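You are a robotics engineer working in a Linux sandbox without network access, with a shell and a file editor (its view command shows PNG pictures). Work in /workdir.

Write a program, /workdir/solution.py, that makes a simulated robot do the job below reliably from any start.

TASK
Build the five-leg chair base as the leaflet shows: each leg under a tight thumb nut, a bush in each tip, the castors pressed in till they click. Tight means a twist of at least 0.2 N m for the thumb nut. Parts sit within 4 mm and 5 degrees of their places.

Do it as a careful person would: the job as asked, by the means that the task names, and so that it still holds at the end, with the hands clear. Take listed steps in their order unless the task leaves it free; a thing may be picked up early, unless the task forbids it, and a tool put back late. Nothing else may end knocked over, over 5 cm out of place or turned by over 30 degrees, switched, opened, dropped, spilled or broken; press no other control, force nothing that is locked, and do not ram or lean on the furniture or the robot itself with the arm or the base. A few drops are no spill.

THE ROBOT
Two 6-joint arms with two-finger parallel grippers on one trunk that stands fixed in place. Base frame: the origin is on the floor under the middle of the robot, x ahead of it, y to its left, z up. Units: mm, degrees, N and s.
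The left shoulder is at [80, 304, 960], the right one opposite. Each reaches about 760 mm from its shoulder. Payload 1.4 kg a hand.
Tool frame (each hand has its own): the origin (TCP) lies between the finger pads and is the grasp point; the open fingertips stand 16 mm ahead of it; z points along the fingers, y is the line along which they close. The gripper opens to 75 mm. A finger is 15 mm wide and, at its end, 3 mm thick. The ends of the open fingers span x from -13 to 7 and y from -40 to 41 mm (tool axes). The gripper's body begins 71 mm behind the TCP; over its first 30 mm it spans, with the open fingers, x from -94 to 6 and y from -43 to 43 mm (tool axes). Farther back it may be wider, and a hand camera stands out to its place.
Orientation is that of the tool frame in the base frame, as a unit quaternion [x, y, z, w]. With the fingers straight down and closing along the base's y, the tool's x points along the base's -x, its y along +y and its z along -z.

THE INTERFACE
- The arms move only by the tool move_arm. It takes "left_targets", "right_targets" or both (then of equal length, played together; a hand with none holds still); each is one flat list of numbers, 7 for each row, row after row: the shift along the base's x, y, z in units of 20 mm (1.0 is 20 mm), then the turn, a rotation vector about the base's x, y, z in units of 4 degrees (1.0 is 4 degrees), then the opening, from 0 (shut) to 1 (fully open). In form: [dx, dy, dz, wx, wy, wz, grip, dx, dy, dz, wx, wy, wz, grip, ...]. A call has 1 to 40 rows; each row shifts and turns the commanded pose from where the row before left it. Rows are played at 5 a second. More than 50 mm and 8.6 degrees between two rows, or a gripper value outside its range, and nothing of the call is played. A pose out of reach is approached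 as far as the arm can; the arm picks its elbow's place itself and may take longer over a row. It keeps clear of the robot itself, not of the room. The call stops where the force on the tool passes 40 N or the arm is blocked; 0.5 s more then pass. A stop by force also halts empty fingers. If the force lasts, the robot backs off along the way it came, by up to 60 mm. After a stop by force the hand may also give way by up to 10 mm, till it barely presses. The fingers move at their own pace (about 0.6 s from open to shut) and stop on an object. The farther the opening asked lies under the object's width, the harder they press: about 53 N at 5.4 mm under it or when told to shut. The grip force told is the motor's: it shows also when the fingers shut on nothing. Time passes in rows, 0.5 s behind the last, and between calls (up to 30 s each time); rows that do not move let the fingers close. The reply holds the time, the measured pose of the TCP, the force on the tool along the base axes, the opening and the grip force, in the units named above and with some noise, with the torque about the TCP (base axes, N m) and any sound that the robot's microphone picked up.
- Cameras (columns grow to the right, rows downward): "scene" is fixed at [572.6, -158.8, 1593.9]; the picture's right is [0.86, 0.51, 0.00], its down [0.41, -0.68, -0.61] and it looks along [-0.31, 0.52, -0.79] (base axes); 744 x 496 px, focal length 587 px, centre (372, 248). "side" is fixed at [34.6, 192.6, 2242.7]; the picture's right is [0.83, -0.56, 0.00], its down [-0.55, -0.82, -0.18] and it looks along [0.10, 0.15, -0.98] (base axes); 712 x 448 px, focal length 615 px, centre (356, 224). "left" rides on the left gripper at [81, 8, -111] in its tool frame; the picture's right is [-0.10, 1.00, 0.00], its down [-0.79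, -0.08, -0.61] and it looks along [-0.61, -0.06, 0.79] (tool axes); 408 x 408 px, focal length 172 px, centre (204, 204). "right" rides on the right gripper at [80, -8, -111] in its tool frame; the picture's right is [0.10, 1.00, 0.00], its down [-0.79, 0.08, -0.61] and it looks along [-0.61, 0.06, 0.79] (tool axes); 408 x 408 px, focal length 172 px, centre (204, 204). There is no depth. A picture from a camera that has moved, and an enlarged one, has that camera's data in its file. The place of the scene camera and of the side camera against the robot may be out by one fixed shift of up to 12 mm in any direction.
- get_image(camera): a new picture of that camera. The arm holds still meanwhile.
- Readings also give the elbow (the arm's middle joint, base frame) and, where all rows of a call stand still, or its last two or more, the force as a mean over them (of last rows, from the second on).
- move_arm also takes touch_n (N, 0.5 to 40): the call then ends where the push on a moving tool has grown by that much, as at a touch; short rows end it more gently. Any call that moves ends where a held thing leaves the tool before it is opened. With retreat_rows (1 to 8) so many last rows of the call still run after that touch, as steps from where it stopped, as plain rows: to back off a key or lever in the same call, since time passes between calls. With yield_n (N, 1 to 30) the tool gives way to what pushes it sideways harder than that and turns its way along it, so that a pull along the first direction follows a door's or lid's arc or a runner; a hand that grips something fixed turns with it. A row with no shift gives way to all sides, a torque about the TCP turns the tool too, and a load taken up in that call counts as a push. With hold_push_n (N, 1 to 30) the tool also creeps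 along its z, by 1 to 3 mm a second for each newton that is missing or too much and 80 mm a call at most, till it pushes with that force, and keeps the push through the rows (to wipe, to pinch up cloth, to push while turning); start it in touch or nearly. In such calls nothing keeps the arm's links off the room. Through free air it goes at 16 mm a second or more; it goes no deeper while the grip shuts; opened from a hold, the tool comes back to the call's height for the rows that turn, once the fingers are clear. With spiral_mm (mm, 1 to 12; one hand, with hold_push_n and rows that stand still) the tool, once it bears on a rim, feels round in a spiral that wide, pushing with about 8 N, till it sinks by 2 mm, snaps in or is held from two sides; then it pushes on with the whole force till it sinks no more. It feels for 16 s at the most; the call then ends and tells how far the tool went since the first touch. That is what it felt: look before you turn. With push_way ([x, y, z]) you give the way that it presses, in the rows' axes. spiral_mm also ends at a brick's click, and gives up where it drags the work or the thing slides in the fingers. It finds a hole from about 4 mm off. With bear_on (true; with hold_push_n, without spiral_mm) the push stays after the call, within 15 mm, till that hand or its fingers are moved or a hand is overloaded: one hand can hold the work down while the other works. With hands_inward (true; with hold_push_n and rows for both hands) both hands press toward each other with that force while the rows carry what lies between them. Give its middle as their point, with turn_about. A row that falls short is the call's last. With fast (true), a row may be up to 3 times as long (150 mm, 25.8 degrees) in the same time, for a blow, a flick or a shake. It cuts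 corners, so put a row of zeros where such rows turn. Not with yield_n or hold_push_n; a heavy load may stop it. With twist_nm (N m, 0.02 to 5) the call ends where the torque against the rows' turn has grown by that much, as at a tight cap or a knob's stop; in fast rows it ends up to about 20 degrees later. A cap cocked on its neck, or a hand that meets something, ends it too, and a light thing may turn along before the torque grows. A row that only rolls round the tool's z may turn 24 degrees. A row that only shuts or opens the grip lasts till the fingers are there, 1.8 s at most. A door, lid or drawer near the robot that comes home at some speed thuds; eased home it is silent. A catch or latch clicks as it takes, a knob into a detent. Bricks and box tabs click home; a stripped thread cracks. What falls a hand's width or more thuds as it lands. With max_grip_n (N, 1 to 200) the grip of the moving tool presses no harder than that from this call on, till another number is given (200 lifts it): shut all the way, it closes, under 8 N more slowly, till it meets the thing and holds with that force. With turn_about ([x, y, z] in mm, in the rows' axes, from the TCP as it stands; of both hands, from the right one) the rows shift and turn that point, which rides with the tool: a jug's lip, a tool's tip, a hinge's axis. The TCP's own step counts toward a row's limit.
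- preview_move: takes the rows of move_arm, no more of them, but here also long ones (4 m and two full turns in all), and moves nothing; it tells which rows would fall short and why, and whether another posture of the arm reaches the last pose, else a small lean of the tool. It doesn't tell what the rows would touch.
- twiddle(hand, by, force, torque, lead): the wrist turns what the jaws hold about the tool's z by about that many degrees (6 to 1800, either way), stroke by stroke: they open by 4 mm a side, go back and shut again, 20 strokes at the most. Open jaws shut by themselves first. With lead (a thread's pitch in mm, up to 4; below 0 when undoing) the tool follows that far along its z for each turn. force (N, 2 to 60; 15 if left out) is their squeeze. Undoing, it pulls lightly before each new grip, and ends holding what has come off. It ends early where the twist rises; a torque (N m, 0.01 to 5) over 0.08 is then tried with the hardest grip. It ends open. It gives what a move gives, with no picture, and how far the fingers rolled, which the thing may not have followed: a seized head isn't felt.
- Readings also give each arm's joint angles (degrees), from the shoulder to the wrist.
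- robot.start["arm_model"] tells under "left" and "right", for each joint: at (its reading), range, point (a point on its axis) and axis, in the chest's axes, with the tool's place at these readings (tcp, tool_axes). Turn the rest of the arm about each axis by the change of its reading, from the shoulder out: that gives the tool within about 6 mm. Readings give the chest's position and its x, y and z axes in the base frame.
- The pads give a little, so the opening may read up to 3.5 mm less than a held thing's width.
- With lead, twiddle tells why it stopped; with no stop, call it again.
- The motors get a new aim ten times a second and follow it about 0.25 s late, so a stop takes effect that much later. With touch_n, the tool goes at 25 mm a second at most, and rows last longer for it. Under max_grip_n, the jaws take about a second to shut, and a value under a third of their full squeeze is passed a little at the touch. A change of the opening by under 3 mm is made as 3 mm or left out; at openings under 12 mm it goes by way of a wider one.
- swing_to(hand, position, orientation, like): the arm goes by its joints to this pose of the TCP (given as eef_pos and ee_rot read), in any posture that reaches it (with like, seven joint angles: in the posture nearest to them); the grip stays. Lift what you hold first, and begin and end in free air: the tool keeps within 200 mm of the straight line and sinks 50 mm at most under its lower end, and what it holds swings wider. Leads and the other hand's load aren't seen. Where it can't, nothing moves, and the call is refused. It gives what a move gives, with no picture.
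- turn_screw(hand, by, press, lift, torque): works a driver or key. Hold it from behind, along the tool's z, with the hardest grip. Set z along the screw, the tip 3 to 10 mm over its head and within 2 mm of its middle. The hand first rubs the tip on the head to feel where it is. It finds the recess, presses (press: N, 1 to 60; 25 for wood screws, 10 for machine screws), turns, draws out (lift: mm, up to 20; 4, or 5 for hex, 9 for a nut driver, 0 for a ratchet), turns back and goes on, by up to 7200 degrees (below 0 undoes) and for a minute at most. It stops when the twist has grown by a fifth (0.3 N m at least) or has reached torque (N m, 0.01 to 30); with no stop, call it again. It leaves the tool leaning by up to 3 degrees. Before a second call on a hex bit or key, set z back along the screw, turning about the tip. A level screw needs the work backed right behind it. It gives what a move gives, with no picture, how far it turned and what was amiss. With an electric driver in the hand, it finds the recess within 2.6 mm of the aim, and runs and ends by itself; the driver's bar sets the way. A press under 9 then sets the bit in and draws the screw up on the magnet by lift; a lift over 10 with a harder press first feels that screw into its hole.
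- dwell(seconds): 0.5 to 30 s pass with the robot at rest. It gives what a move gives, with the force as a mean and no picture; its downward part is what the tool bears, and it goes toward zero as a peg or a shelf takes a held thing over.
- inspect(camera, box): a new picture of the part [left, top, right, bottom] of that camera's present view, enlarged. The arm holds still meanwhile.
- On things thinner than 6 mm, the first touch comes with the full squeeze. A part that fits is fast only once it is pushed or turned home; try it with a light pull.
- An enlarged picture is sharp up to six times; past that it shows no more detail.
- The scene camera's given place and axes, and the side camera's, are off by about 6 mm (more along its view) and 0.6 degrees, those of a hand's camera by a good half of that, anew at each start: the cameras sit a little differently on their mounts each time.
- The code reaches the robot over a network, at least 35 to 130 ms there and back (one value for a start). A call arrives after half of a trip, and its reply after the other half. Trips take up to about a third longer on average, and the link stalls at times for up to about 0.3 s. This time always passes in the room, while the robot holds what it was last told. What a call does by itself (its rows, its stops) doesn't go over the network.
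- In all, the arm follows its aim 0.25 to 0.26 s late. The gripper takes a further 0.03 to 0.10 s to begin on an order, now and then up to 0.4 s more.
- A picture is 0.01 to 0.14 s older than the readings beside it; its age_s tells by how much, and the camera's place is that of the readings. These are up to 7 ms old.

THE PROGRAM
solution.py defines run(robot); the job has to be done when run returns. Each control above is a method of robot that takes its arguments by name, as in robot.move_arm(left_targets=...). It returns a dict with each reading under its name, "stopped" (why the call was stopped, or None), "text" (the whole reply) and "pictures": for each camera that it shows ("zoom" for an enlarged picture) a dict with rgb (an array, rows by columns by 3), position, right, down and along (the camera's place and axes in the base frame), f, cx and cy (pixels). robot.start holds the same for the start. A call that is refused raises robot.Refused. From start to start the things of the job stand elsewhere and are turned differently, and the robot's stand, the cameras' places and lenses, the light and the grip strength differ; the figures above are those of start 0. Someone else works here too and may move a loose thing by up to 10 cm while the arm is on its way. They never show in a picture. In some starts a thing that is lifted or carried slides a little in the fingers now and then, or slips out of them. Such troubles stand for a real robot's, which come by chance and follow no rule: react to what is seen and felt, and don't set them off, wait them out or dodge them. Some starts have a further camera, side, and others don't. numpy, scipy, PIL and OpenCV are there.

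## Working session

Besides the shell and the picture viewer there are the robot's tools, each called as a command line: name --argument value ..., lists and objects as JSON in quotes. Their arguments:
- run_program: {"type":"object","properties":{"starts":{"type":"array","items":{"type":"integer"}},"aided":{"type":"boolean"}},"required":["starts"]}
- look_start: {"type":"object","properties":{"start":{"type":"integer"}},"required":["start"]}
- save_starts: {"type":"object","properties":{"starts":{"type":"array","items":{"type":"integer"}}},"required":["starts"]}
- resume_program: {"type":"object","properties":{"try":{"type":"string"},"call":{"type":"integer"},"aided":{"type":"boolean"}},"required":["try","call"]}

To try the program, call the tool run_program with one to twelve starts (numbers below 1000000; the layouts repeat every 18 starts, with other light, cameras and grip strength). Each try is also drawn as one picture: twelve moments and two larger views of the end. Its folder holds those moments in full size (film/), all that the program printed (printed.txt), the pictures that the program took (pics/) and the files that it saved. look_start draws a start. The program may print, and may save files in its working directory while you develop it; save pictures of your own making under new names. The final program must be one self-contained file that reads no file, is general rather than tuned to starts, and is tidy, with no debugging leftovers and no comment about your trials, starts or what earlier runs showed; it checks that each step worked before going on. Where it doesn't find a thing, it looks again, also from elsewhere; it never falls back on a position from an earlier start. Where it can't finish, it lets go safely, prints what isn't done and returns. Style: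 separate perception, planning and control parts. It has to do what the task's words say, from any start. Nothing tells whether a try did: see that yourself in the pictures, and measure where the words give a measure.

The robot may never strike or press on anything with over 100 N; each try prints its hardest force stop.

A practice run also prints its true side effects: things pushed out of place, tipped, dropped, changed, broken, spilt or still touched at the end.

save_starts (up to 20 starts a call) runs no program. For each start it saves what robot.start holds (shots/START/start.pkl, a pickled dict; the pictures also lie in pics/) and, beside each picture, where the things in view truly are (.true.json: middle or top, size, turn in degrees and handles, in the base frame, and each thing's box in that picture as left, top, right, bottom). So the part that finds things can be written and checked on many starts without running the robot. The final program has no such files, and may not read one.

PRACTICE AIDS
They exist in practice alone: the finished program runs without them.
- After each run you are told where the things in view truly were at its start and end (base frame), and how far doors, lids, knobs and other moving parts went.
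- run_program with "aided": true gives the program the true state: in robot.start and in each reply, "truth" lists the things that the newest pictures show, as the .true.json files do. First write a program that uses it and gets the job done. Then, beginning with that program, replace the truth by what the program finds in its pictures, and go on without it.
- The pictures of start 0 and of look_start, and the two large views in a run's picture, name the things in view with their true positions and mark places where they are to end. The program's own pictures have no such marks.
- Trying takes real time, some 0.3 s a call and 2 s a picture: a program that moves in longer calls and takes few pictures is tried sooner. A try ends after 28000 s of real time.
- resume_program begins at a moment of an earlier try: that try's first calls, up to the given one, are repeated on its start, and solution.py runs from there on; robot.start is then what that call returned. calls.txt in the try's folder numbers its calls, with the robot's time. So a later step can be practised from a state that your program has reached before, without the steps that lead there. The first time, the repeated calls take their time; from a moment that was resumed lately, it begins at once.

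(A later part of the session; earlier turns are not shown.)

```bash
cd /workdir; cat m/70_looking.py m/80_job.py; cat x/hooks.py devrun.py
```

```text
# =============================================================================
# Control: moving the cameras about and keeping the scene up to date
# =============================================================================

PARKINGS = [{"left": 55, "right": -55}, {"left": 105, "right": -55}, {"left": 5, "right": -100}]
# Poses from which an arm learns its errors: reach, swing, height, roll, tilt, way of the tilt.
TOUR = [(340, 0, 210, 0, 0, 0), (380, 22, 160, -70, 0, 0), (400, -18, 160, 70, 0, 0), (440, 0, 140, 20, 30, 0),
        (360, 12, 160, -30, 25, -90), (300, -12, 190, 40, 20, 90), (450, 0, 120, -60, 0, 0),
        (560, -8, 170, 0, 35, 0), (330, 0, 120, 0, 0, 0)]
TILE = 300.0


class Workshop:
    """The robot with its arms and cameras, and what it knows of the scene."""

    def __init__(self, robot):
        pictures = robot.start["pictures"]
        self.robot = robot
        self.arms = {side: Arm(robot, side, pictures[side]) for side in MIRROR}
        self.fixed = {name: (Lens(picture), Camera(stated_camera_pose(picture)))
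                      for name, picture in pictures.items() if name not in MIRROR}
        self.parking, self.parked, self.scene = PARKINGS[0], set(), None

    # ---- getting about

    def travel(self, arm, tool, grip=None, rest=2):
        """Takes the tool to a pose by a free route, while the other arm keeps out of the way."""
        self.park(*[other for other in self.arms.values() if other is not arm])
        self.parked.discard(arm.side)
        self._drive(arm, tool, grip, rest)

    def park(self, *arms):
        for arm in arms:
            if arm.side not in self.parked:
                self._drive(arm, hand_pose(arm.side, 240, self.parking[arm.side], 1010, tilt=5), None, 0)
                self.parked.add(arm.side)

    def _drive(self, arm, tool, grip, rest):
        arm.correction = np.eye(4)
        goal = arm.joints_for(tool)
        if self.scene is None:
            path = joint_line(arm.joints, goal)
        else:
            path = plan_route(arm.errors, arm.joints, goal, arm.points(), self.scene.relief())
        arm.go(path, grip, rest)

    # ---- first finding the work

    def fixed_view(self, name, picture=None):
        """A view of a fixed camera in which the arms are hidden."""
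        picture = picture or self.robot.get_image(camera=name)["pictures"][name]
        return self.hide_arms(View(picture, self.fixed[name][1]))

    def hide_arms(self, view, but=None):
        for arm in self.arms.values():
            for corners in arm_hulls(arm.errors.links(arm.joints)) * (arm is not but):
                view.hide(corners, 5)
        return view

    def locate(self):
        """Finds the hub, the board and the leaflet, parking the arms elsewhere if they hide them."""
        for self.parking in PARKINGS:
            self.parked.clear()
            self.park(*self.arms.values())
            views = [self.fixed_view(name) for name in self.fixed]
            found = [(view, *find_hub(view)) for view in views]
            view, hub, fit = max(found, key=lambda entry: entry[2].hits[entry[1]])
            if fit.support() > 0.6 and fit.seen[hub] > 250:
                board, fit = find_board(view, hub)
                if fit.support() > 0.5:
                    break
        else:
            raise Trouble("the hub and its board were not found")
        board.pose = board.pose @ turn_z(180 * (heading(board.pose[:3, 0]) ** 2 > 110 ** 2))
        hub.pose = shift(z=board.position[2] - hub.position[2]) @ hub.pose
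        for other in views:
            if other is not view:
                find_camera(other, [board, hub], loosely(15, 1.5) ** 2)
        self.scene = Scene(board, hub, find_leaflet(views, board))

    def calibrate(self, arm, target):
        """Learns an arm's errors from its camera's views of the board and the hub."""
        scene, good = self.scene, 0
        away = target - shoulder(arm.side)
        for number, (reach, swing, height, *turns) in enumerate(TOUR * 2):
            again = number >= len(TOUR)
            if again and good >= 7:
                break
            lean = np.clip((length(away[:2]) - 450) / 8, 0, 25) * (reach < 500)
            tool = hand_pose(arm.side, reach + 5 * lean, heading(away) + swing, scene.level + height + 40 * again, *turns)
            tool = nudge(np.r_[0, 0, 0, lean * unit(np.cross(away, UP))], tool[:3, 3]) @ tool
            if scene.relief().gap(tool, arm.points(), 30) < 10:
                continue
            self.travel(arm, tool, FULL_OPENING, 3)
            good += self._sight(arm)
        if good < 4:
            raise Trouble(f"the {arm.side} hand's camera does not make out the board")

    def _sight(self, arm):
        picture, errors, hub = arm.picture(), arm.errors, self.scene.hub
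        view = View(picture, Camera(errors.mount()))
        fit = Fit([view], [Body("fingers", np.eye(4), finger_shape(arm.width))], {view.camera: loosely(6, 1)})
        if fit.support() > 0.7:
            errors.learn(np.full(6, np.nan), np.zeros(6), view.camera.pose, fit.covariance(view.camera))
        view, bodies, screens = arm.view(picture), [self.scene.board, hub], [self.scene.mount]
        self.hide_arms(view, but=arm)
        fit = find_camera(view, bodies, errors.camera_covariance(arm.joints, arm.sense), screens)
        if fit.support() < 0.5 or sum(fit.seen.values()) < 80:
            return False
        fit = Fit([view], bodies, {view.camera: loosely(5, 1), hub: sliding(0.5, 0.1)}, (4, 3, 2, 2), screens)
        errors.learn(arm.joints, arm.sense, view.camera.pose, fit.covariance(view.camera))
        return True

    def get_ready(self):
        self.locate()
        scene, (left, right) = self.scene, self.arms.values()
        self.calibrate(left, scene.hub.position)
        scene.mount.pose = left.errors.foot()
        scene.settle()
        right.errors.values[:3] = left.errors.values[:3]
        self.calibrate(right, transform(scene.board.pose, [-60, -290, 0]))

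    # ---- finding the parts

    def tiles(self):
        """Middles of squares that cover the board and the table round it, the likeliest first."""
        places = [(x, y, 0) for y in (-170, -450, 320, 80) for x in (180, -110)]
        return list(transform(self.scene.board.pose, places))

    def survey(self, centres, half=TILE / 2, distance=380.0, asides=(-17, 17), thorough=False):
        """Finds the loose parts in squares round the centres, from the fixed cameras and the nearer hand's."""
        views = []
        self.park(*self.arms.values())
        for centre, (name, (lens, camera)) in itertools.product(centres, self.fixed.items()):
            box = lens.box_round(transform(inverse(camera.pose), centre), 1.36 * half)
            if box:
                views.append(self.fixed_view(name, self.robot.inspect(camera=name, box=box)["pictures"]["zoom"]))
        for centre, aside in itertools.product(centres, asides):
            arm = min(self.arms.values(), key=lambda arm: length(centre - shoulder(arm.side)))
            tool = lookout(arm, centre, distance, aside, self.scene.relief())
            if tool is not None:
                self.travel(arm, tool, FULL_OPENING)
                wide = self.observe(arm)[0][0]
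                views.append(arm.look_at(centre, 1.15 * half, wide.camera) or wide)
        for centre in centres:
            find_parts(views, self.scene, centre, half, thorough)
        self.scene.surveyed = True

    # ---- close looks

    def observe(self, arm, free=None, spots=()):
        """Fits the hand's camera and the free bodies to a wide view and to close ones of the spots."""
        scene, free = self.scene, free or {}
        wide = arm.look()
        views = [wide] + [view for view in (arm.look_at(*spot, wide.camera) for spot in spots) if view]
        freedom = {wide.camera: np.linalg.cholesky(arm.errors.camera_covariance(arm.joints, arm.sense)), **free}
        bodies = list({body: None for body in [scene.board, scene.hub, *free]})
        screens, hub_before = [scene.mount, *scene.bodies()], scene.hub.pose
        if arm.load:
            screens.append(Body(arm.load.kind, arm.tool @ arm.hold))
        fit = Fit([wide], bodies, freedom, screens=screens)
        if spots:
            fit = Fit(views, bodies, freedom, (10, 7, 5, 3, 2, 2), screens)
        scene.carry(scene.hub.pose @ inverse(hub_before), but=bodies)
        arm.correct(wide.camera)
        return views, fit

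    def recheck(self, arm, part):
        """Looks at a loose part from close by and notes what is truly there; tells whether it is this part."""
        scene, before = self.scene, part.pose
        free = {part: sliding(4, 0 if stands(part.kind, part.pose) else 5)}
        views, _ = self.observe(arm, free, [(middle(part), SIZES[part.kind] + 12)])
        views = views if part.kind == "leg" else views[-1:]
        scene.loose.remove(part)
        screens = [scene.mount, *scene.bodies()]
        found = refit(views, part, screens)
        if found.support < 0.7:
            floor = Relief(scene.level - BOARD_THICKNESS).plus([scene.board])
            place = transform(before, [LEG_HOLE, 0, 0] if part.kind == "leg" else MIDDLES[part.kind])
            other = identify(views, np.r_[place[:2], floor.top(place)], floor, screens)
            if other and other.merit > 1.15 * found.merit + 5:
                found = other
        if not believable(found, screens):
            return False
        if found.kind == part.kind:
            part.pose, part.merit, found = found.pose, max(part.merit, found.merit), part
        scene.loose.append(found)
        return found is part

    def measure_hold(self, arm, views, least_support=0.45, guesses=()):
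        """Notes how the part lies in the fingers."""
        part = held_part(views, arm.load.kind, arm.tool, list(guesses) or [arm.hold], self.scene.bodies())
        if part.support < least_support:
            raise Trouble(f"the {part.kind} does not show in the fingers")
        if part.support > 0.45:
            arm.hold = inverse(arm.tool) @ part.pose

    def load_spot(self, arm):
        return transform(arm.tool @ arm.hold, MIDDLES[arm.load.kind]), SIZES[arm.load.kind] + 8

    def watch_seat(self, arm, kind, place, free=None):
        """Looks closely at a seat, with what is fitted there, and at the part in the fingers."""
        scene = self.scene
        bearers = [scene.fitted[other, place] for other in BEARERS[kind]]
        spots = [(transform(scene.seat(kind, place), TIPS[kind]) + (ENTRY[kind] + 8) * UP, 30)]
        spots += [self.load_spot(arm)] if arm.load and kind == "castor" else []
        free = {scene.hub: sliding(2, 1), **{body: sliding(1.5, body.kind == "leg") for body in bearers}, **(free or {})}
        views, fit = self.observe(arm, free, spots)
        if arm.load:
            self.measure_hold(arm, views)
        return fit

    def relocate_hub(self, arm):
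        """Finds the hub again, near where it is thought to be, from the hand above it."""
        scene, hub = self.scene, self.scene.hub
        x, y, turn = grid(np.arange(-30, 31, 5.0), np.arange(-30, 31, 5.0), np.arange(-35, 36, 1.5))
        poses = shift(x, y) @ hub.pose @ turn_z(turn)
        found, fit = best_of([arm.look()], "hub", poses, sliding(8, 3), 4, scene.bodies()[2:])
        if fit.support() < 0.5:
            raise Trouble("the hub does not show where it should")
        scene.carry(found.pose @ inverse(hub.pose))
        self.observe(arm, {hub: sliding(3, 2)})


# =============================================================================
# The job
# =============================================================================

class Job:
    """Fits the parts kind by kind, and gets back to a known state after each trouble."""

    MOVES = 30          # at most, for each kind of part

    def __init__(self, robot):
        self.robot, self.shop = robot, Workshop(robot)
        self.arms = list(self.shop.arms.values())
        self.scene = self.fitter = None
        self.failures, self.searches = [], 0

    def do(self):
        shop = self.shop
        shop.get_ready()
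        self.scene, self.fitter = shop.scene, Fitter(shop)
        shop.survey(shop.tiles())
        self.place_hub()
        for kind in ORDER:
            self.fit_all(kind)

    def place_hub(self):
        for _ in range(4):
            way = hub_goal(self.scene)
            if way is not None:
                self.attempt(self.fitter.shift_hub, self.shop.arms["left"], way)

    def fit_all(self, kind):
        scene = self.scene
        for _ in range(self.MOVES):
            if kind == "nut" and scene.slack:
                self.attempt(self.fitter.resume_nut, self.shop.arms["left"], min(scene.slack))
            elif not scene.open_places(kind):
                return
            elif move := choose_move(scene, self.arms, kind, self.failures):
                if not self.attempt(self.carry_out, move):
                    self.failures.append(move.tools[0])
            elif not self.search():
                return

    def carry_out(self, move):
        if isinstance(move, Drag):
            return self.fitter.drag(move)
        if self.fitter.take(move):
            move.planner.relief = self.scene.relief()
            place, pose = move.planner.destination(move.arm)
            if place is None:
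                self.fitter.put_down(move.arm, pose)
            else:
                self.fitter.fit(move.arm, place, pose)

    def search(self):
        """Looks over the whole table again, each time from elsewhere; False when there is no other way to look."""
        ways = [(300.0, (-30, 30)), (240.0, (-35, 0, 35))]
        if self.searches >= len(ways):
            return False
        distance, asides = ways[self.searches]
        self.searches += 1
        self.shop.survey(self.shop.tiles(), TILE / 2, distance, asides, thorough=True)
        return True

    def attempt(self, step, *arguments):
        try:
            step(*arguments)
            return True
        except (Trouble, self.robot.Refused) as trouble:
            print(f"trouble: {trouble}")
            self.recover()
            return False

    def recover(self):
        """Frees the hands, and looks again round where they were."""
        places = [np.r_[arm.tool[:2, 3], self.scene.level] for arm in self.arms if arm.side not in self.shop.parked]
        for _ in range(4):
            try:
                for arm in self.arms:
                    if arm.side not in self.shop.parked:
                        self.fitter.get_clear(arm)
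                return self.shop.survey(places, 130.0, 330.0)
            except (Trouble, self.robot.Refused) as trouble:
                print(f"trouble: {trouble}")
        raise Trouble("the hands do not get clear")

    def finish(self):
        self.shop.park(*self.arms)
        for kind in ORDER:
            lacking = len(PLACES) - sum(key[0] == kind for key in self.scene.fitted)
            if lacking:
                print(f"not done: {lacking} of the five {kind} parts")


def run(robot):
    job = Job(robot)
    try:
        job.do()
    except (Trouble, robot.Refused) as trouble:
        print(f"gave up: {trouble}")
    job.finish()
_print=print
def print(*a): _print(*a);P('PRINT #%d'%N(),*a)
def f1(v): return '['+' '.join('%.1f'%x for x in np.ravel(v))+']'
def gd(arm,T):
    q=arm.errors.joints_for(T);return '%s t%.0f J5%+.0f J6%+.0f el%.0f'%(arm.side[0],angle_between(T[:3,2],-UP),q[4]-90,q[5],q[2])
def desc(p): return '%s %s t%.0f %.0f/%.2f'%(p.kind,middle(p).round().astype(int),angle_between(p.pose[:3,2],UP),p.merit,p.support)
def around(cls,name):
    def deco(f):
        old=getattr(cls,name) if cls else globals()[name]
        def new(*a,**k): return f(old,*a,**k)
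        setattr(cls,name,staticmethod(new) if isinstance(vars(cls).get(name),staticmethod) else new) if cls else globals().__setitem__(name,new)
    return deco
@around(None,'choose_move')
def _(old,scene,arms,kind,failures):
    checkpoint(JOB);m=old(scene,arms,kind,failures)
    P('MOVE',type(m).__name__,*([desc(m.part),'c%.0f'%getattr(m,'cost',0),gd(m.arm,m.tools[0]),'op%.0f'%m.opening] if m else []));return m
@after(Workshop,'survey')
def _(r,W,c,*a,**k):
    S=W.scene;P('survey #%d'%N(),len(c),'missing',[S.missing(k) for k in ORDER],'weak',[desc(p) for p in S.loose if p.support<.62])
@around(Workshop,'observe')
def _(old,W,arm,free=None,spots=()):
    b={x:x.pose for x in(free or{})};t=arm.tool;views,fit=old(W,arm,free,spots)
    LAST[:]=[views,'cam%s '%f1(difference(arm.tool,t))+' '.join('%s %.2f%s'%(x.kind,fit.support(x),f1(difference(x.pose,p)[[0,1,2,5]])) for x,p in b.items())]
    if not arm.load: snap('obs',views,W.scene.bodies())
    return views,fit
LAST=[]
@around(Workshop,'recheck')
def _(old,W,arm,part):
    p=part.pose;r=old(W,arm,part);P('  recheck #%d'%N(),r,f1(difference(part.pose,p)),LAST[1]);return r
@around(None,'held_part')
def _(old,views,kind,tool,holds,screens):
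    p=old(views,kind,tool,holds,screens);snap('held',views,[p]+screens)
    P('  held #%d %.2f'%(N(),p.support),f1(difference(inverse(tool)@p.pose,holds[0])),LAST[1] if VERB else '');return p
@around(Fitter,'_lower')
def _(old,arm,tool,point): old(arm,tool,point);P('  lower #%d'%N(),f1(difference(arm.tool,tool)))
@after(Fitter,'take')
def _(r,F,pick): P('  take',r,'w%.1f/%.1f'%(pick.arm.width,pick.width),*([f1(difference(pick.arm.hold,pick.hold))] if r else[]))
@after(Planner,'destination')
def _(r,pl,arm,*a): P('  dest',r[0],*([r[1][:3,3].round(),'t%.0f'%angle_between(r[1][:3,2],UP),gd(arm,r[1]@inverse(arm.hold))] if r[1] is not None else []))
@after(Arm,'trim')
def _(r,arm,goal,point,*a): 
    if VERB: P('    trim',r)
@after(Fitter,'_sink')
def _(r,F,arm,place,goal,h,force,stirs): P('  %s #%d h%.1f'%('sink' if stirs or force>2 else 'peck',N(),r),f1(np.r_[transform(arm.tool,transform(arm.hold,TIPS[arm.load.kind]))-transform(goal(0),transform(arm.hold,TIPS[arm.load.kind])),difference(arm.tool,goal(0))[3:]][[0,1,3,4,5]]),'Fz%.0f'%arm.force[2])
@around(Fitter,'_verify')
def _(old,F,arm,kind,place):
    try: old(F,arm,kind,place)
    finally:
        S=F.scene;P('  verify #%d'%N(),kind,place,LAST[1],'legyaw %.2f'%difference(S.fitted['leg',place].pose,S.seat('leg',place))[5] if('leg',place)in S.fitted else'')
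TW=[]
@after(Fitter,'_stroke')
def _(r,F,arm,*a): TW.append('%.2f'%arm.moment[2])
@around(Fitter,'_tighten')
def _(old,F,arm,place):
    P('  strokes',*TW);TW.clear();n=len(R.log)
    try: old(F,arm,place)
    finally: P('  tighten',*['%.2f/%.0f'%(r['left_moment'][2],r['left_joint angles'][6]) for _,_,r in R.log[n+2:] if 'left_moment' in r])
@around(Fitter,'_press_home')
def _(old,F,arm,place,goal):
    n=len(R.log)
    try: old(F,arm,place,goal)
    finally: P('  press h%.1f'%F._height(arm,place),*['%.0f/%.1f'%(r[arm.side+'_contact_force'][2],r[arm.side+'_eef_pos'][2]) for _,_,r in R.log[n:] if 'left_moment' in r])
@around(Fitter,'shift_hub')
def _(old,F,arm,way):
    n=len(R.log);h=F.scene.hub.pose;checkpoint(JOB)
    try: old(F,arm,way)
    finally: P('hub',f1(way),f1(difference(F.scene.hub.pose,h)),*['%.0f,%.0f/%.0f,%.0f'%(length(r['left_contact_force'][:2]),r['left_contact_force'][2],r['left_eef_pos'][0],r['left_eef_pos'][2]) for _,_,r in R.log[n:] if r.get('left_finger_force',0)>20])
def truths(W):
    T={}
    if 'truth' not in R.start: return
    for name,(lens,cam) in W.fixed.items():
        for k in range(5):
            box=lens.box_round(transform(inverse(cam.pose),transform(W.scene.hub.pose@turn_z(72*k),[110,0,40])),120)
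            if box:
                for t in R.inspect(camera=name,box=box)['truth']: T[t['name'],tuple(t['centre'])]=t
    dump('truth.pkl',list(T.values()))
VERB=0;RESUME=None;ONLY=None
@around(Scene,'open_places')
def _(old,S,kind):
    if not ONLY: return old(S,kind)
    if not hasattr(S,'only'):
        order=np.argsort([-length(transform(S.hub.pose@turn_z(72*k),[188,0,0])-shoulder('left')) for k in PLACES]);S.only=[order[k] for k in ONLY]
    return [p for p in old(S,kind) if p in S.only]
def main(R):
    global JOB
    if RESUME:
        import glob
        global BASE
        BASE=RESUME[1];JOB=undump(glob.glob(f'/workdir/runs/{RESUME[0]}/ck_{RESUME[1]}.pkl')[0]);JOB.scene.settle()
        try: JOB.place_hub() if not JOB.scene.fitted else 0;[JOB.fit_all(k) for k in KINDS]
        except (Trouble,R.Refused) as t: print('gave up',t)
    else:
        JOB=Job(R)
        try: JOB.do()
        except (Trouble,R.Refused) as t: print('gave up',t)
    JOB.finish();truths(JOB.shop)
KINDS=ORDER
import pickle,time,traceback,re,os,io
np.set_printoptions(precision=2,suppress=True,linewidth=250)
cv2.setNumThreads(1)
BASE=0
class Logged:
    def __init__(s,robot):
        s.r=robot;s.start=robot.start;s.Refused=robot.Refused;s.log=[('start',{},s.slim(robot.start))];s.last=dict(robot.start)
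    def slim(s,r):
        r=dict(r)
        if 'pictures' in r: r['pictures']={k:{a:b for a,b in dict(p).items() if a!='rgb'} for k,p in r['pictures'].items()}
        return r
    def __getattr__(s,name):
        if name.startswith('_'): raise AttributeError(name)
        def call(**k):
            try: r=getattr(s.r,name)(**k)
            except s.Refused as e:
                s.log.append((name,k,{'refused':str(e)}));P('REFUSED',name,str(e)[:200]);raise
            s.log.append((name,k,s.slim(r)));s.last.update(r)
            if r.get('stopped') or 'heard' in r['text']: P('  !!',name,'#%d'%N(),r.get('stopped'),[l for l in extra(r) if 'heard' in l])
            return r
        return call
_out=[]
def P(*v):
    if not _out: _out.append(open('out.txt','w',buffering=1))
    _out[0].write(' '.join(map(str,v))+'\n')
def N(): return BASE+len(R.log)-1
def extra(r): return [l for l in r['text'].split('\n') if not re.match(r'(left_|right_|chest|time_s)',l)]
class Pk(pickle.Pickler):
    def persistent_id(s,o):
        if isinstance(o,type) and globals().get(o.__name__) is o and o.__module__==Body.__module__: return 'c:'+o.__name__
        if isinstance(o,Logged): return 'r:'
        if isinstance(o,Shape):
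            for k,v in SHAPES.items():
                if v is o: return 's:'+k
        if isinstance(o,Relief): return 'n:'
class Un(pickle.Unpickler):
    def persistent_load(s,p): return {'c':lambda:globals()[p[2:]],'r':lambda:globals().get('R'),'s':lambda:SHAPES[p[2:]],'n':lambda:None}[p[0]]()
def dump(name,obj):
    with open(name,'wb') as f: Pk(f).dump(obj)
def undump(name): return Un(open(name,'rb')).load()
def checkpoint(W): dump('ck_%d.pkl'%N(),W);P('CK',N(),'t%.0f'%R.last['time_s'],'cpu%.0f'%time.process_time())
def restore(run,n):
    global BASE
    import glob
    BASE=n;W=undump(glob.glob(f'/workdir/runs/{run}_*/ck_{n}.pkl')[0]);W.scene.settle();return W
def overlay(view,bodies,scale=1,screens=(),mask=False):
    im=view.rgb.copy()
    if mask: im[view.hidden>0]=(im[view.hidden>0]*.7+np.array([0,50,0])).astype(np.uint8)
    im=cv2.resize(im,None,fx=scale,fy=scale,interpolation=cv2.INTER_CUBIC);S=[s for b in list(bodies)+list(screens) for s in b.solids()]
    col={'board':(0,255,255),'hub':(255,0,255),'leg':(0,255,0),'nut':(255,0,0),'bush':(0,0,255),'castor':(255,255,0)}
    for b in bodies:
        Q,_=visible_edges(view,b,S)
        for u in view.project(transform(b.pose,Q))*scale-.5: cv2.circle(im,(int(u[0]*16),int(u[1]*16)),14,col.get(b.kind,(255,0,0)),-1,cv2.LINE_AA,4)
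    return im
def side_by_side(ims):
    h=max(i.shape[0] for i in ims);return np.hstack([np.pad(i,((0,h-i.shape[0]),(0,0),(0,0))) for i in ims])
def snap(tag,views,bodies): cv2.imwrite(f'o{N():04d}_{tag}.jpg',side_by_side([overlay(v,bodies) for v in views])[...,::-1])
def after(cls,name):
    def deco(f):
        old=getattr(cls,name) if cls else globals()[name]
        def new(*a,**k):
            r=old(*a,**k);f(r,*a,**k);return r
        setattr(cls,name,new) if cls else globals().__setitem__(name,new)
    return deco
def run(robot):
    global R
    R=Logged(robot)
    try: main(R)
    except Exception: P(traceback.format_exc());print(traceback.format_exc()[-400:])
    finally: pickle.dump(R.log,open('log.pkl','wb'));P('END t%.0f cpu%.0f'%(R.last['time_s'],time.process_time()))
```

```bash
cd /workdir; cat m/45_scene.py m/55_grasps.py
```

```text
# =============================================================================
# Perception: what is known of the work place
# =============================================================================

PLACES = range(5)
BEARERS = {"leg": (), "nut": ("leg",), "bush": ("leg",), "castor": ("leg", "bush")}
# The point of a part that meets the stud or enters the hole first.
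TIPS = {"leg": np.array([LEG_HOLE, 0, 0]), "nut": np.zeros(3), "bush": np.zeros(3), "castor": -CASTOR_STEM * UP}


class Scene:
    """The fixtures, the parts that lie about, and those that are fitted (by kind and place)."""

    def __init__(self, board, hub, leaflet):
        self.board, self.hub, self.leaflet = board, hub, leaflet
        self.mount = Body("mount", np.eye(4))
        self.loose, self.fitted = [], {}
        self.slack = set()          # places whose nut is on its stud but not yet tight
        self.surveyed = False
        self.settle()

    @property
    def level(self):
        return self.board.position[2]

    def settle(self):
        """Maps the things that do not move."""
        self.ground = Relief(self.level - BOARD_THICKNESS).plus(
            [self.board, self.leaflet, self.mount, Body("offside", self.board.pose)])

    def assembly(self):
        return [self.hub, *self.fitted.values()]

    def bodies(self):
        return [self.board, *self.assembly(), *self.loose]

    def relief(self, without=()):
        """The heights of all but the given bodies; before the survey, all lies under a blanket."""
        relief = self.ground.plus([body for body in self.assembly() + self.loose if body not in without])
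        if not self.surveyed:
            relief.heights = np.maximum(relief.heights, self.level + 90)
        return relief

    def seat(self, kind, place):
        """The pose in which a part of this kind is to end at that place."""
        spoke = self.hub.pose @ turn_z(72 * place)
        if kind == "leg":
            return spoke @ shift(STUD_RADIUS - LEG_HOLE, 0, CHANNEL_FLOOR)
        if kind == "nut":
            return spoke @ shift(STUD_RADIUS, 0, CHANNEL_FLOOR + LEG_HEIGHT)
        if kind == "bush":
            return self.fitted["leg", place].pose @ shift(LEG_SOCKET, 0, LEG_HEIGHT - BUSH_BODY)
        return shift(*self.fitted["bush", place].position + BUSH_HEIGHT * UP) @ turn_z(heading(spoke[:3, 0]))

    def open_places(self, kind):
        """The places that lack a part of this kind and have what must be there before it."""
        before = ORDER[:ORDER.index(kind)]
        return [place for place in PLACES if (kind, place) not in self.fitted
                and all((other, place) in self.fitted for other in before)]

    def missing(self, kind):
        """How many parts of this kind are nowhere known."""
        return len(PLACES) - sum(body.kind == kind for body in self.bodies())

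    def supply(self, kind):
        """The loose parts of a kind; of too many, the most clearly seen."""
        parts = sorted((part for part in self.loose if part.kind == kind), key=lambda part: -part.merit)
        return parts[:len(parts) + self.missing(kind)]

    def carry(self, motion, but=()):
        """Moves the hub and all that is fitted to it."""
        for body in self.assembly():
            if body not in but:
                body.pose = motion @ body.pose


# =============================================================================
# Planning: grasps, and the chain of picks and puts that brings a part to its seat
# =============================================================================

class Grasps:
    """Ways to pinch a kind of part: poses of the tool in its frame, all round some closing lines.

    A line is a frame whose y runs between the pads, the width there, how far ahead
    of the TCP it may lie between the fingers (the best first), and a cost.
    """

    PAD_MIDDLE = -1.5

    def __init__(self, kind, lines):
        rows = []
        for (frame, width, aheads, cost), flip in itertools.product(lines, (0, 180)):
            points = np.r_[finger_points(width + 4), hand_points("left", width + 4)]
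            for rank, ahead in enumerate(aheads):
                pinch = np.array([self.PAD_MIDDLE, 0, ahead])
                poses = frame @ turn_y(np.arange(0, 360, 10.0)) @ turn_z(flip) @ shift(*-pinch)
                clear = ~inside(transform(poses, points), SHAPES[kind].solids, 1.4).any(1)
                rows += [(pose, pinch, width, cost + 1.2 * rank) for pose in poses[clear]]
        self.poses, self.pinches, self.widths, self.costs = (np.array(column) for column in zip(*rows))


GRASPS = {
    "leg": Grasps("leg", [(shift(x, 0, 11) @ turn_x(roll), width, (11, 16), cost)
                          for x, cost in ((-22, 0), (10, 0.5), (40, 2)) for roll, width in ((0, 24.9), (90, 22))]),
    "nut": Grasps("nut", [(shift(z=10.5), 25.6, (9, 12, 14.5), 0)]),
    "bush": Grasps("bush", [(shift(z=18.9), 24.1, (9.5, 12.5), 0), (shift(z=6), 16.9, (11,), 3)]),
    "castor": Grasps("castor", [(shift(8, 0, 32), 48.6, (8,), 0), (shift(*CASTOR_AXLE), 48.6, (8, 15), 1)]
                     + [(shift(*CASTOR_AXLE) @ shift(y=y) @ turn_y(-spin) @ turn_z(90), 50, (10,), 4)
                        for y in (-17, 17) for spin in (0, 51, -85)])}
# How far above its seat a part meets the stud or the rim, and how far above it the fingers let go.
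ENTRY = {"leg": STUD_TOP - CHANNEL_FLOOR, "nut": STUD_TOP - CHANNEL_FLOOR - LEG_HEIGHT, "bush": BUSH_BODY,
         "castor": CASTOR_STEM}
RELEASE = {"leg": 0.0, "nut": 0.0, "bush": 8.0, "castor": 0.0}
STROKE = 95.0               # a nut is turned from this roll of the hand to its opposite
REGRASP_COST, HOPELESS = 12.0, 150.0


def hand_roll(side, tools):
    """How far tools that point down are turned from having the camera toward the shoulder."""
    return wrap(heading(-tools[..., :3, 0]) - heading(tools[..., :3, 3] - shoulder(side)))


def reach_costs(arm, tools):
    """How awkward tool poses are for the arm; infinite where it does not reach them."""
    joints = arm.errors.joints_for(tools)
    room = np.minimum(joints - JOINT_LOW, JOINT_HIGH - joints)
    strain = (np.maximum(1 - room / [10, 15, 28, 15, 35, 12], 0) ** 2).sum(-1)
    strain += 5 * np.maximum(1 - room[..., 2] / 12, 0) ** 2
    tilt, lean = angle_between(tools[..., :3, 2], -UP), joints[..., 4] - 90
    return np.where((room >= 0).all(-1), 3 * strain + (tilt / 40) ** 2 + (lean / 50) ** 2, np.inf)


def clearance_costs(side, tools, opening, relief):
    """How cramped the hand is at tool poses; infinite where it would touch something."""
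    fingers, hand = finger_points(opening), hand_points(side, opening)
    costs = np.where(relief.gap(tools, fingers, 2) > 1.2, 0.0, np.inf)
    for points, margin, height, cost in ((hand, 4, 3, np.inf), (fingers, 4, 2, 3), (fingers, 8, 2, 1),
                                         (hand, 8, 7, 4), (hand, 16, 12, 1.5)):
        left = np.flatnonzero(np.isfinite(costs))
        costs[left] += np.where(relief.gap(tools[left], points, margin) > height, 0, cost)
    return costs


def pose_costs(arm, tools, openings, relief):
    """The cost of putting the tool at each of any array of poses."""
    shape, openings = tools.shape[:-2], np.broadcast_to(openings, tools.shape[:-2]).ravel()
    tools, costs = tools.reshape(-1, 4, 4), np.full(len(openings), np.inf)
    near = np.flatnonzero((tools[:, 2, 2] < -0.37) & (length(tools[:, :3, 3] - shoulder(arm.side)) < 790))
    for some in np.array_split(near, len(near) // 4000 + 1):
        costs[some] = reach_costs(arm, tools[some])
        some = some[np.isfinite(costs[some])]
        for opening in np.unique(openings[some]):
            alike = some[openings[some] == opening]
            costs[alike] += clearance_costs(arm.side, tools[alike], opening, relief)
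    return costs.reshape(shape)


def lookout(arm, point, distance, aside, relief):
    """A tool pose from which the hand's camera sees the point clear of the fingers, at an angle aside; or None."""
    slant, roll, share = grid(np.arange(-12, 55, 6.0), np.arange(-90, 91, 45.0), np.array([1, 0.85, 0.7]))
    tools = (shift(*point) @ turn_z(heading(point - shoulder(arm.side))) @ turn_y(-slant) @ turn_x(aside)
             @ shift(z=distance * share) @ turn_z(roll) @ turn_y(12) @ FINGERS_DOWN @ shift(-80, 0, 111))
    costs = reach_costs(arm, tools) + (slant / 30) ** 2 + abs(roll) / 60 + 15 * (1 - share)
    costs[relief.gap(tools, np.r_[finger_points(FULL_OPENING), hand_points(arm.side, FULL_OPENING)], 25) < 20] = np.inf
    return tools[costs.argmin()] if np.isfinite(costs.min()) else None


def twins(part):
    """The poses that a part may be said to have: all those round its axis, if it is round."""
    if part.kind not in ROUND:
        return part.pose[None]
    upward = part.pose[2, :3]
    return part.pose @ turn_z(heading(upward) * (abs(upward[2]) < 0.9) + np.arange(0, 360, 15.0))


def free_spots(scene, relief, kind):
    """Places on the board with room round them: some that both arms reach, and some by the left one."""
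    x, y = grid(*[np.arange(-half + 32, half - 31, 12.0) for half in BOARD_HALF])
    places = transform(scene.board.pose, np.c_[x, y, 0 * x])
    radii = np.array([length((places - shoulder(side))[:, :2]) for side in MIRROR])
    least = 24 if kind in ROUND else 36
    cramped = sum(relief.top(places, margin) > scene.level + 1 for margin in (least + 12, least + 28))
    spots = []
    for remoteness, count in ((radii.max(0), 7 * (kind != "leg")), (abs(radii[0] - 380), 3 + 5 * (kind == "leg"))):
        ranks = np.where(relief.top(places, least) > scene.level + 1, np.inf, remoteness + 35 * cramped)
        for _ in range(count):
            if np.isfinite(ranks.min()):
                spots.append(places[ranks.argmin()])
                ranks[length(places - spots[-1]) < 40 + 30 * (kind == "leg")] = np.inf
    return spots


# Turns by which a part may be let go askew, to topple into its way of lying.
TOPPLES = {"leg": [turn_x(-28), turn_x(28)], "nut": [], "bush": [], "castor": [turn_y(-32)]}


def stagings(scene, relief, kind, rests):
    """Poses in which a part can be put down, the numbers of the states they lead to, and which are askew."""
    shape, yaws, rows = SHAPES[kind], turn_z(np.arange(0, 360, 15.0)), []
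    points = shape.edges(np.array([0, 0, 500.0]))[0][::3]
    for spot, number in itertools.product(free_spots(scene, relief, kind), rests):
        rest, first = RESTS[kind][number], len(rows)
        poses = shift(*spot) @ yaws @ rest
        under = relief.top(transform(poses, points), 10)
        roomy = (under < scene.level + 1).all(1) & ((under < scene.level - 1).mean(1) < 0.15)
        for yaw, pose in zip(yaws[roomy], poses[roomy]):
            state = first if stands(kind, rest) else len(rows)
            rows.append((pose, state, False))
            for topple in TOPPLES[kind] * (len(rests) > 2 and number == 0):
                askew = topple @ rest
                askew[:3, 3] += transform(rest, MIDDLES[kind]) - transform(askew, MIDDLES[kind])
                rows.append((shift(*spot) @ yaw @ shift(z=3 - transform(askew, points)[:, 2].min()) @ askew, state, True))
    if not rows:
        raise Trouble("there is no room to put a part down")
    return (np.array(column) for column in zip(*rows))


class Pick:
    """A planned pick: the tool's pose, the opening, and the part's pose in the tool frame once the pads bear."""

    def __init__(self, planner, cost, arm, part, pose, number, skew, opening):
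        grasps = GRASPS[part.kind]
        self.planner, self.cost, self.arm, self.part, self.opening = planner, cost, arm, part, opening
        self.pinch, self.width = grasps.pinches[number], grasps.widths[number]
        self.hold, self.twin = inverse(grasps.poses[number]), inverse(part.pose) @ pose
        self.tools = (pose @ grasps.poses[number] @ shift(*self.pinch) @ skew @ shift(*-self.pinch))[None]


class Planner:
    """Finds by value iteration what it costs to get a part of one kind from each grasp to an open seat.

    With no open seat the aim is only to get it out of the way. A wide planner also
    tries the unusual ways of lying.
    """

    # Turns of the hand about its x and z away from a true grasp; the part gives way to the pads.
    SKEWS = {False: ([0], [0]), True: ([-20, -12, 0, 12, 20], [-30, -15, 0, 15, 30])}

    def __init__(self, scene, arms, kind, places, wide=False):
        self.scene, self.arms, self.kind, self.relief = scene, arms, kind, scene.relief()
        rests = range(len(RESTS[kind]) if wide else 1 + (kind == "castor"))
        self.stagings, states, askew = stagings(scene, self.relief, kind, rests)
        seats = [(place, pose) for place in places for pose in twins(Body(kind, scene.seat(kind, place)))]
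        self.places, self.seats = [place for place, _ in seats], np.reshape([pose for _, pose in seats], (-1, 4, 4))
        grasps = GRASPS[kind]
        seat = {arm: self._seat_costs(arm, grasps.poses, grasps.widths).min(0, initial=np.inf) for arm in arms}
        put = {arm: self._put_costs(arm, grasps.poses, grasps.widths) for arm in arms}
        self.onward = np.full(len(states), np.inf if places else 0.0) + 10 * askew
        for _ in range(5):
            self.holding = {arm: np.minimum(seat[arm], (put[arm] + self.onward[:, None]).min(0)) + grasps.costs
                            for arm in arms}
            if places:
                picks = np.min([(put[arm] + self.holding[arm]).min(1) for arm in arms], 0)
                values = np.full(len(states), np.inf)
                np.minimum.at(values, states[~askew], picks[~askew])
                self.onward = REGRASP_COST + values[states] + 10 * askew

    def _put_costs(self, arm, grasps, widths):
        return pose_costs(arm, shift(z=0.5) @ self.stagings[:, None] @ grasps, widths + 16, self.relief)

    def _seat_costs(self, arm, grasps, widths):
        kind, tools = self.kind, self.seats[:, None] @ grasps
        costs = pose_costs(arm, shift(z=RELEASE[kind]) @ tools, widths + 10, self.relief)
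        left = np.isfinite(costs)
        costs[left] += reach_costs(arm, shift(z=ENTRY[kind] + 12) @ tools[left])
        costs += angle_between(abs(grasps[:, :3, 1]), np.array([0, 1.0, 0])) ** 2 / 20
        costs += (angle_between(grasps[:, :3, 2], -UP) / (12 if kind == "castor" else 16)) ** 2
        if kind == "nut":
            costs[:, angle_between(grasps[:, :3, 2], -UP) > 6] = np.inf
            return costs + abs(hand_roll(arm.side, tools) - STROKE) / 25
        camera_behind = transform(grasps, [80, 0, -111])[:, 0] > 0
        return costs + {"leg": 3, "bush": 0, "castor": 6}[kind] * camera_behind

    def best_pick(self, part, skewed=False, relief=None, failures=()):
        """The pick of this part that leads to a seat most cheaply, if there is one."""
        grasps, poses, best = GRASPS[self.kind], twins(part), None
        leans, rolls = grid(*map(np.array, self.SKEWS[skewed]))
        skews, skew_costs = turn_x(leans) @ turn_z(rolls), (leans / 9) ** 2 + (rolls / 14) ** 2
        for arm, (spare, cost) in itertools.product(self.arms, ((18, 0), (11, 2.5))):
            tilts = angle_between((poses[:, None] @ grasps.poses)[..., :3, 2], -UP)
            twin, number = np.nonzero(np.isfinite(self.holding[arm]) & (tilts < 72))
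            tools = poses[twin] @ grasps.poses[number] @ shift(*grasps.pinches[number].T)
            slant = 90 - angle_between(tools[:, :3, 1], UP)
            tools = tools[:, None] @ skews @ shift(*-grasps.pinches[number].T)[:, None]
            openings = grasps.widths[number] + spare
            costs = pose_costs(arm, tools, openings[:, None], relief or self.relief) + skew_costs + cost
            costs += (self.holding[arm][number] + (slant / 15) ** 2)[:, None]
            for failed in failures:
                costs += 15 * (abs(tools - failed)[..., :3, :] < [0.35, 0.35, 0.35, 15]).all((-1, -2))
            if costs.min(initial=np.inf) < (best.cost if best else HOPELESS):
                row, column = np.unravel_index(costs.argmin(), costs.shape)
                best = Pick(self, costs.min(), arm, part, poses[twin[row]], number[row], skews[column], openings[row])
        return best

    def destination(self, arm):
        """Where the arm best takes what it holds: the place (None for the board) and the part's pose there."""
        grasp, width = inverse(arm.hold)[None], np.array([arm.width])
        put, seat = self._put_costs(arm, grasp, width)[:, 0], self._seat_costs(arm, grasp, width)[:, 0]
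        put = put + np.minimum(self.onward, 1e3)
        if seat.min(initial=np.inf) < put.min():
            return self.places[seat.argmin()], self.seats[seat.argmin()]
        return None, self.stagings[put.argmin()] if np.isfinite(put.min()) else self._any_way_down(arm)

    def _any_way_down(self, arm):
        """A pose just over the board for a part that lies oddly in the fingers."""
        spots = np.array(free_spots(self.scene, self.relief, self.kind))
        number, tilt, roll = grid(np.arange(len(spots)), np.arange(0, 61, 15.0), np.arange(-90, 91, 30.0))
        turns = turn_z(heading(spots[number] - shoulder(arm.side))) @ turn_y(-tilt) @ turn_z(roll) @ FINGERS_DOWN
        tools = shift(*(spots[number] - transform(turns @ arm.hold, MIDDLES[self.kind])).T) @ turns
        points = np.r_[arm.points(), finger_points(arm.width + 16)]
        tools = shift(z=3 - self.relief.gap(tools, points, 5)) @ tools
        heights = transform(tools @ arm.hold, MIDDLES[self.kind])[:, 2]
        return tools[(reach_costs(arm, tools) + heights).argmin()] @ arm.hold


class Drag:
    """A planned pull with the shut fingertips on a part that is too far off for a pinch."""

    opening = 0.0

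    def __init__(self, arm, part, tools):
        self.arm, self.part, self.tools = arm, part, tools


def plan_drag(arms, part, relief):
    """The drag that brings the part nearest to an arm, if there is one; the relief is without the part."""
    outline, drag, least = part.points(), None, np.inf
    top = np.r_[outline[:, :2].mean(0), outline[:, 2].max()]
    arm = min(arms, key=lambda arm: length(top - shoulder(arm.side)))
    away = unit((top - shoulder(arm.side)) * [1, 1, 0])
    tilt, roll, beyond = grid(np.arange(30, 68, 1.5), np.arange(-100, 101, 10.0), np.arange(0, 16.1, 2))
    turns = turn_z(heading(away)) @ turn_y(-tilt) @ turn_z(roll) @ FINGERS_DOWN
    tips = transform(turns, finger_points(0)[:8])
    lowest = tips[np.arange(len(tips)), tips[..., 2].argmin(1)]
    tools = shift(*(top + beyond[:, None] * away - lowest).T) @ turns
    costs = pose_costs(arm, tools, 0.0, relief) - 1.5 * beyond
    tools, costs = tools[np.isfinite(costs)], costs[np.isfinite(costs)]
    for turn, distance in itertools.product(np.arange(-75, 76, 15.0), (20, 35, 50)):
        moves = np.linspace(0, -distance, 4)[:, None] * transform(turn_z(turn), away)
        if len(tools) and relief.top(outline + moves[1:, None], 2).max() < outline[:, 2].min() + 3:
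            paths = shift(*moves.T) @ tools[:, None]
            totals = costs + pose_costs(arm, paths[:, 1:], 0.0, relief).mean(1) + 0.4 * moves[-1] @ away
            if totals.min() < least:
                drag, least = Drag(arm, part, paths[totals.argmin()]), totals.min()
    return drag


def next_move(scene, planner, part, failures, depth=0):
    """The pick of a part, or else what has to come first: a drag, or the pick of a part that is in the way."""
    arms, others = planner.arms, [other for other in scene.loose if other is not part]
    move = planner.best_pick(part, True, None, failures)
    if move or depth > 2:
        return move
    wanted = planner.best_pick(part, True, scene.relief(without=others))
    if not wanted:
        move = plan_drag(arms, part, scene.relief(without=[part]))
        wanted = None if move else plan_drag(arms, part, scene.relief(without=scene.loose))
    if wanted:
        near = [other for other in others if length(other.position - part.position) < 300]
        clashing = [other for other in near if np.isinf(
            clearance_costs(wanted.arm.side, wanted.tools, wanted.opening, Relief(0.0).plus([other]))).any()]
        for other in sorted(clashing or near, key=lambda other: length(other.position - part.position))[:2]:
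            move = move or next_move(scene, Planner(scene, arms, other.kind, [], True), other, failures, depth + 1)
    return move


def choose_move(scene, arms, kind, failures):
    """What is best done next to get a part of this kind fitted; the plain ways are tried first."""
    for wide in (False, True):
        planner = Planner(scene, arms, kind, scene.open_places(kind), wide)
        for skewed in (False, True):
            picks = [pick for part in scene.supply(kind) if (pick := planner.best_pick(part, skewed, None, failures))]
            if picks:
                return min(picks, key=lambda pick: pick.cost)
    moves = (next_move(scene, planner, part, failures) for part in scene.supply(kind))
    return next((move for move in moves if move), None)


def hub_goal(scene):
    """The shift that brings all of the hub's seats within the left arm's reach, clear of the loose parts."""
    away = (scene.hub.position - shoulder("left")) * [1, 1, 0]
    needed = np.clip(length(away), 365, 408) - length(away)
    if abs(needed) < 12:
        return None
    relief, outline = Relief(0.0).plus(scene.loose), scene.hub.points()
    turns = np.arange(-30, 31, 10.0)
    moves = transform(turn_z(turns), unit(away)) * needed / np.cos(np.radians(turns))[:, None]
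    touched = [(relief.top(outline + move * np.linspace(0.2, 1, 5)[:, None, None], 6) > 0).sum() for move in moves]
    return moves[np.argmin(touched + abs(turns) / 10)]


def hub_grasp(scene, arm):
    """The tool pose at which the arm pinches the ring in the middle of the hub."""
    tilt, roll, height = grid(np.arange(0, 41, 4.0), np.arange(-30, 31, 6.0), np.arange(42, 47, 1.0))
    tools = (shift(*scene.hub.position) @ shift(z=height) @ turn_z(heading(scene.hub.position - shoulder(arm.side)) + roll)
             @ turn_y(-tilt) @ FINGERS_DOWN @ shift(-Grasps.PAD_MIDDLE, 0, -12))
    costs = pose_costs(arm, tools, 70.0, scene.relief()) + 2 * height + abs(roll) / 15
    if np.isinf(costs.min()):
        raise Trouble("the hub cannot be reached")
    return tools[costs.argmin()]
```

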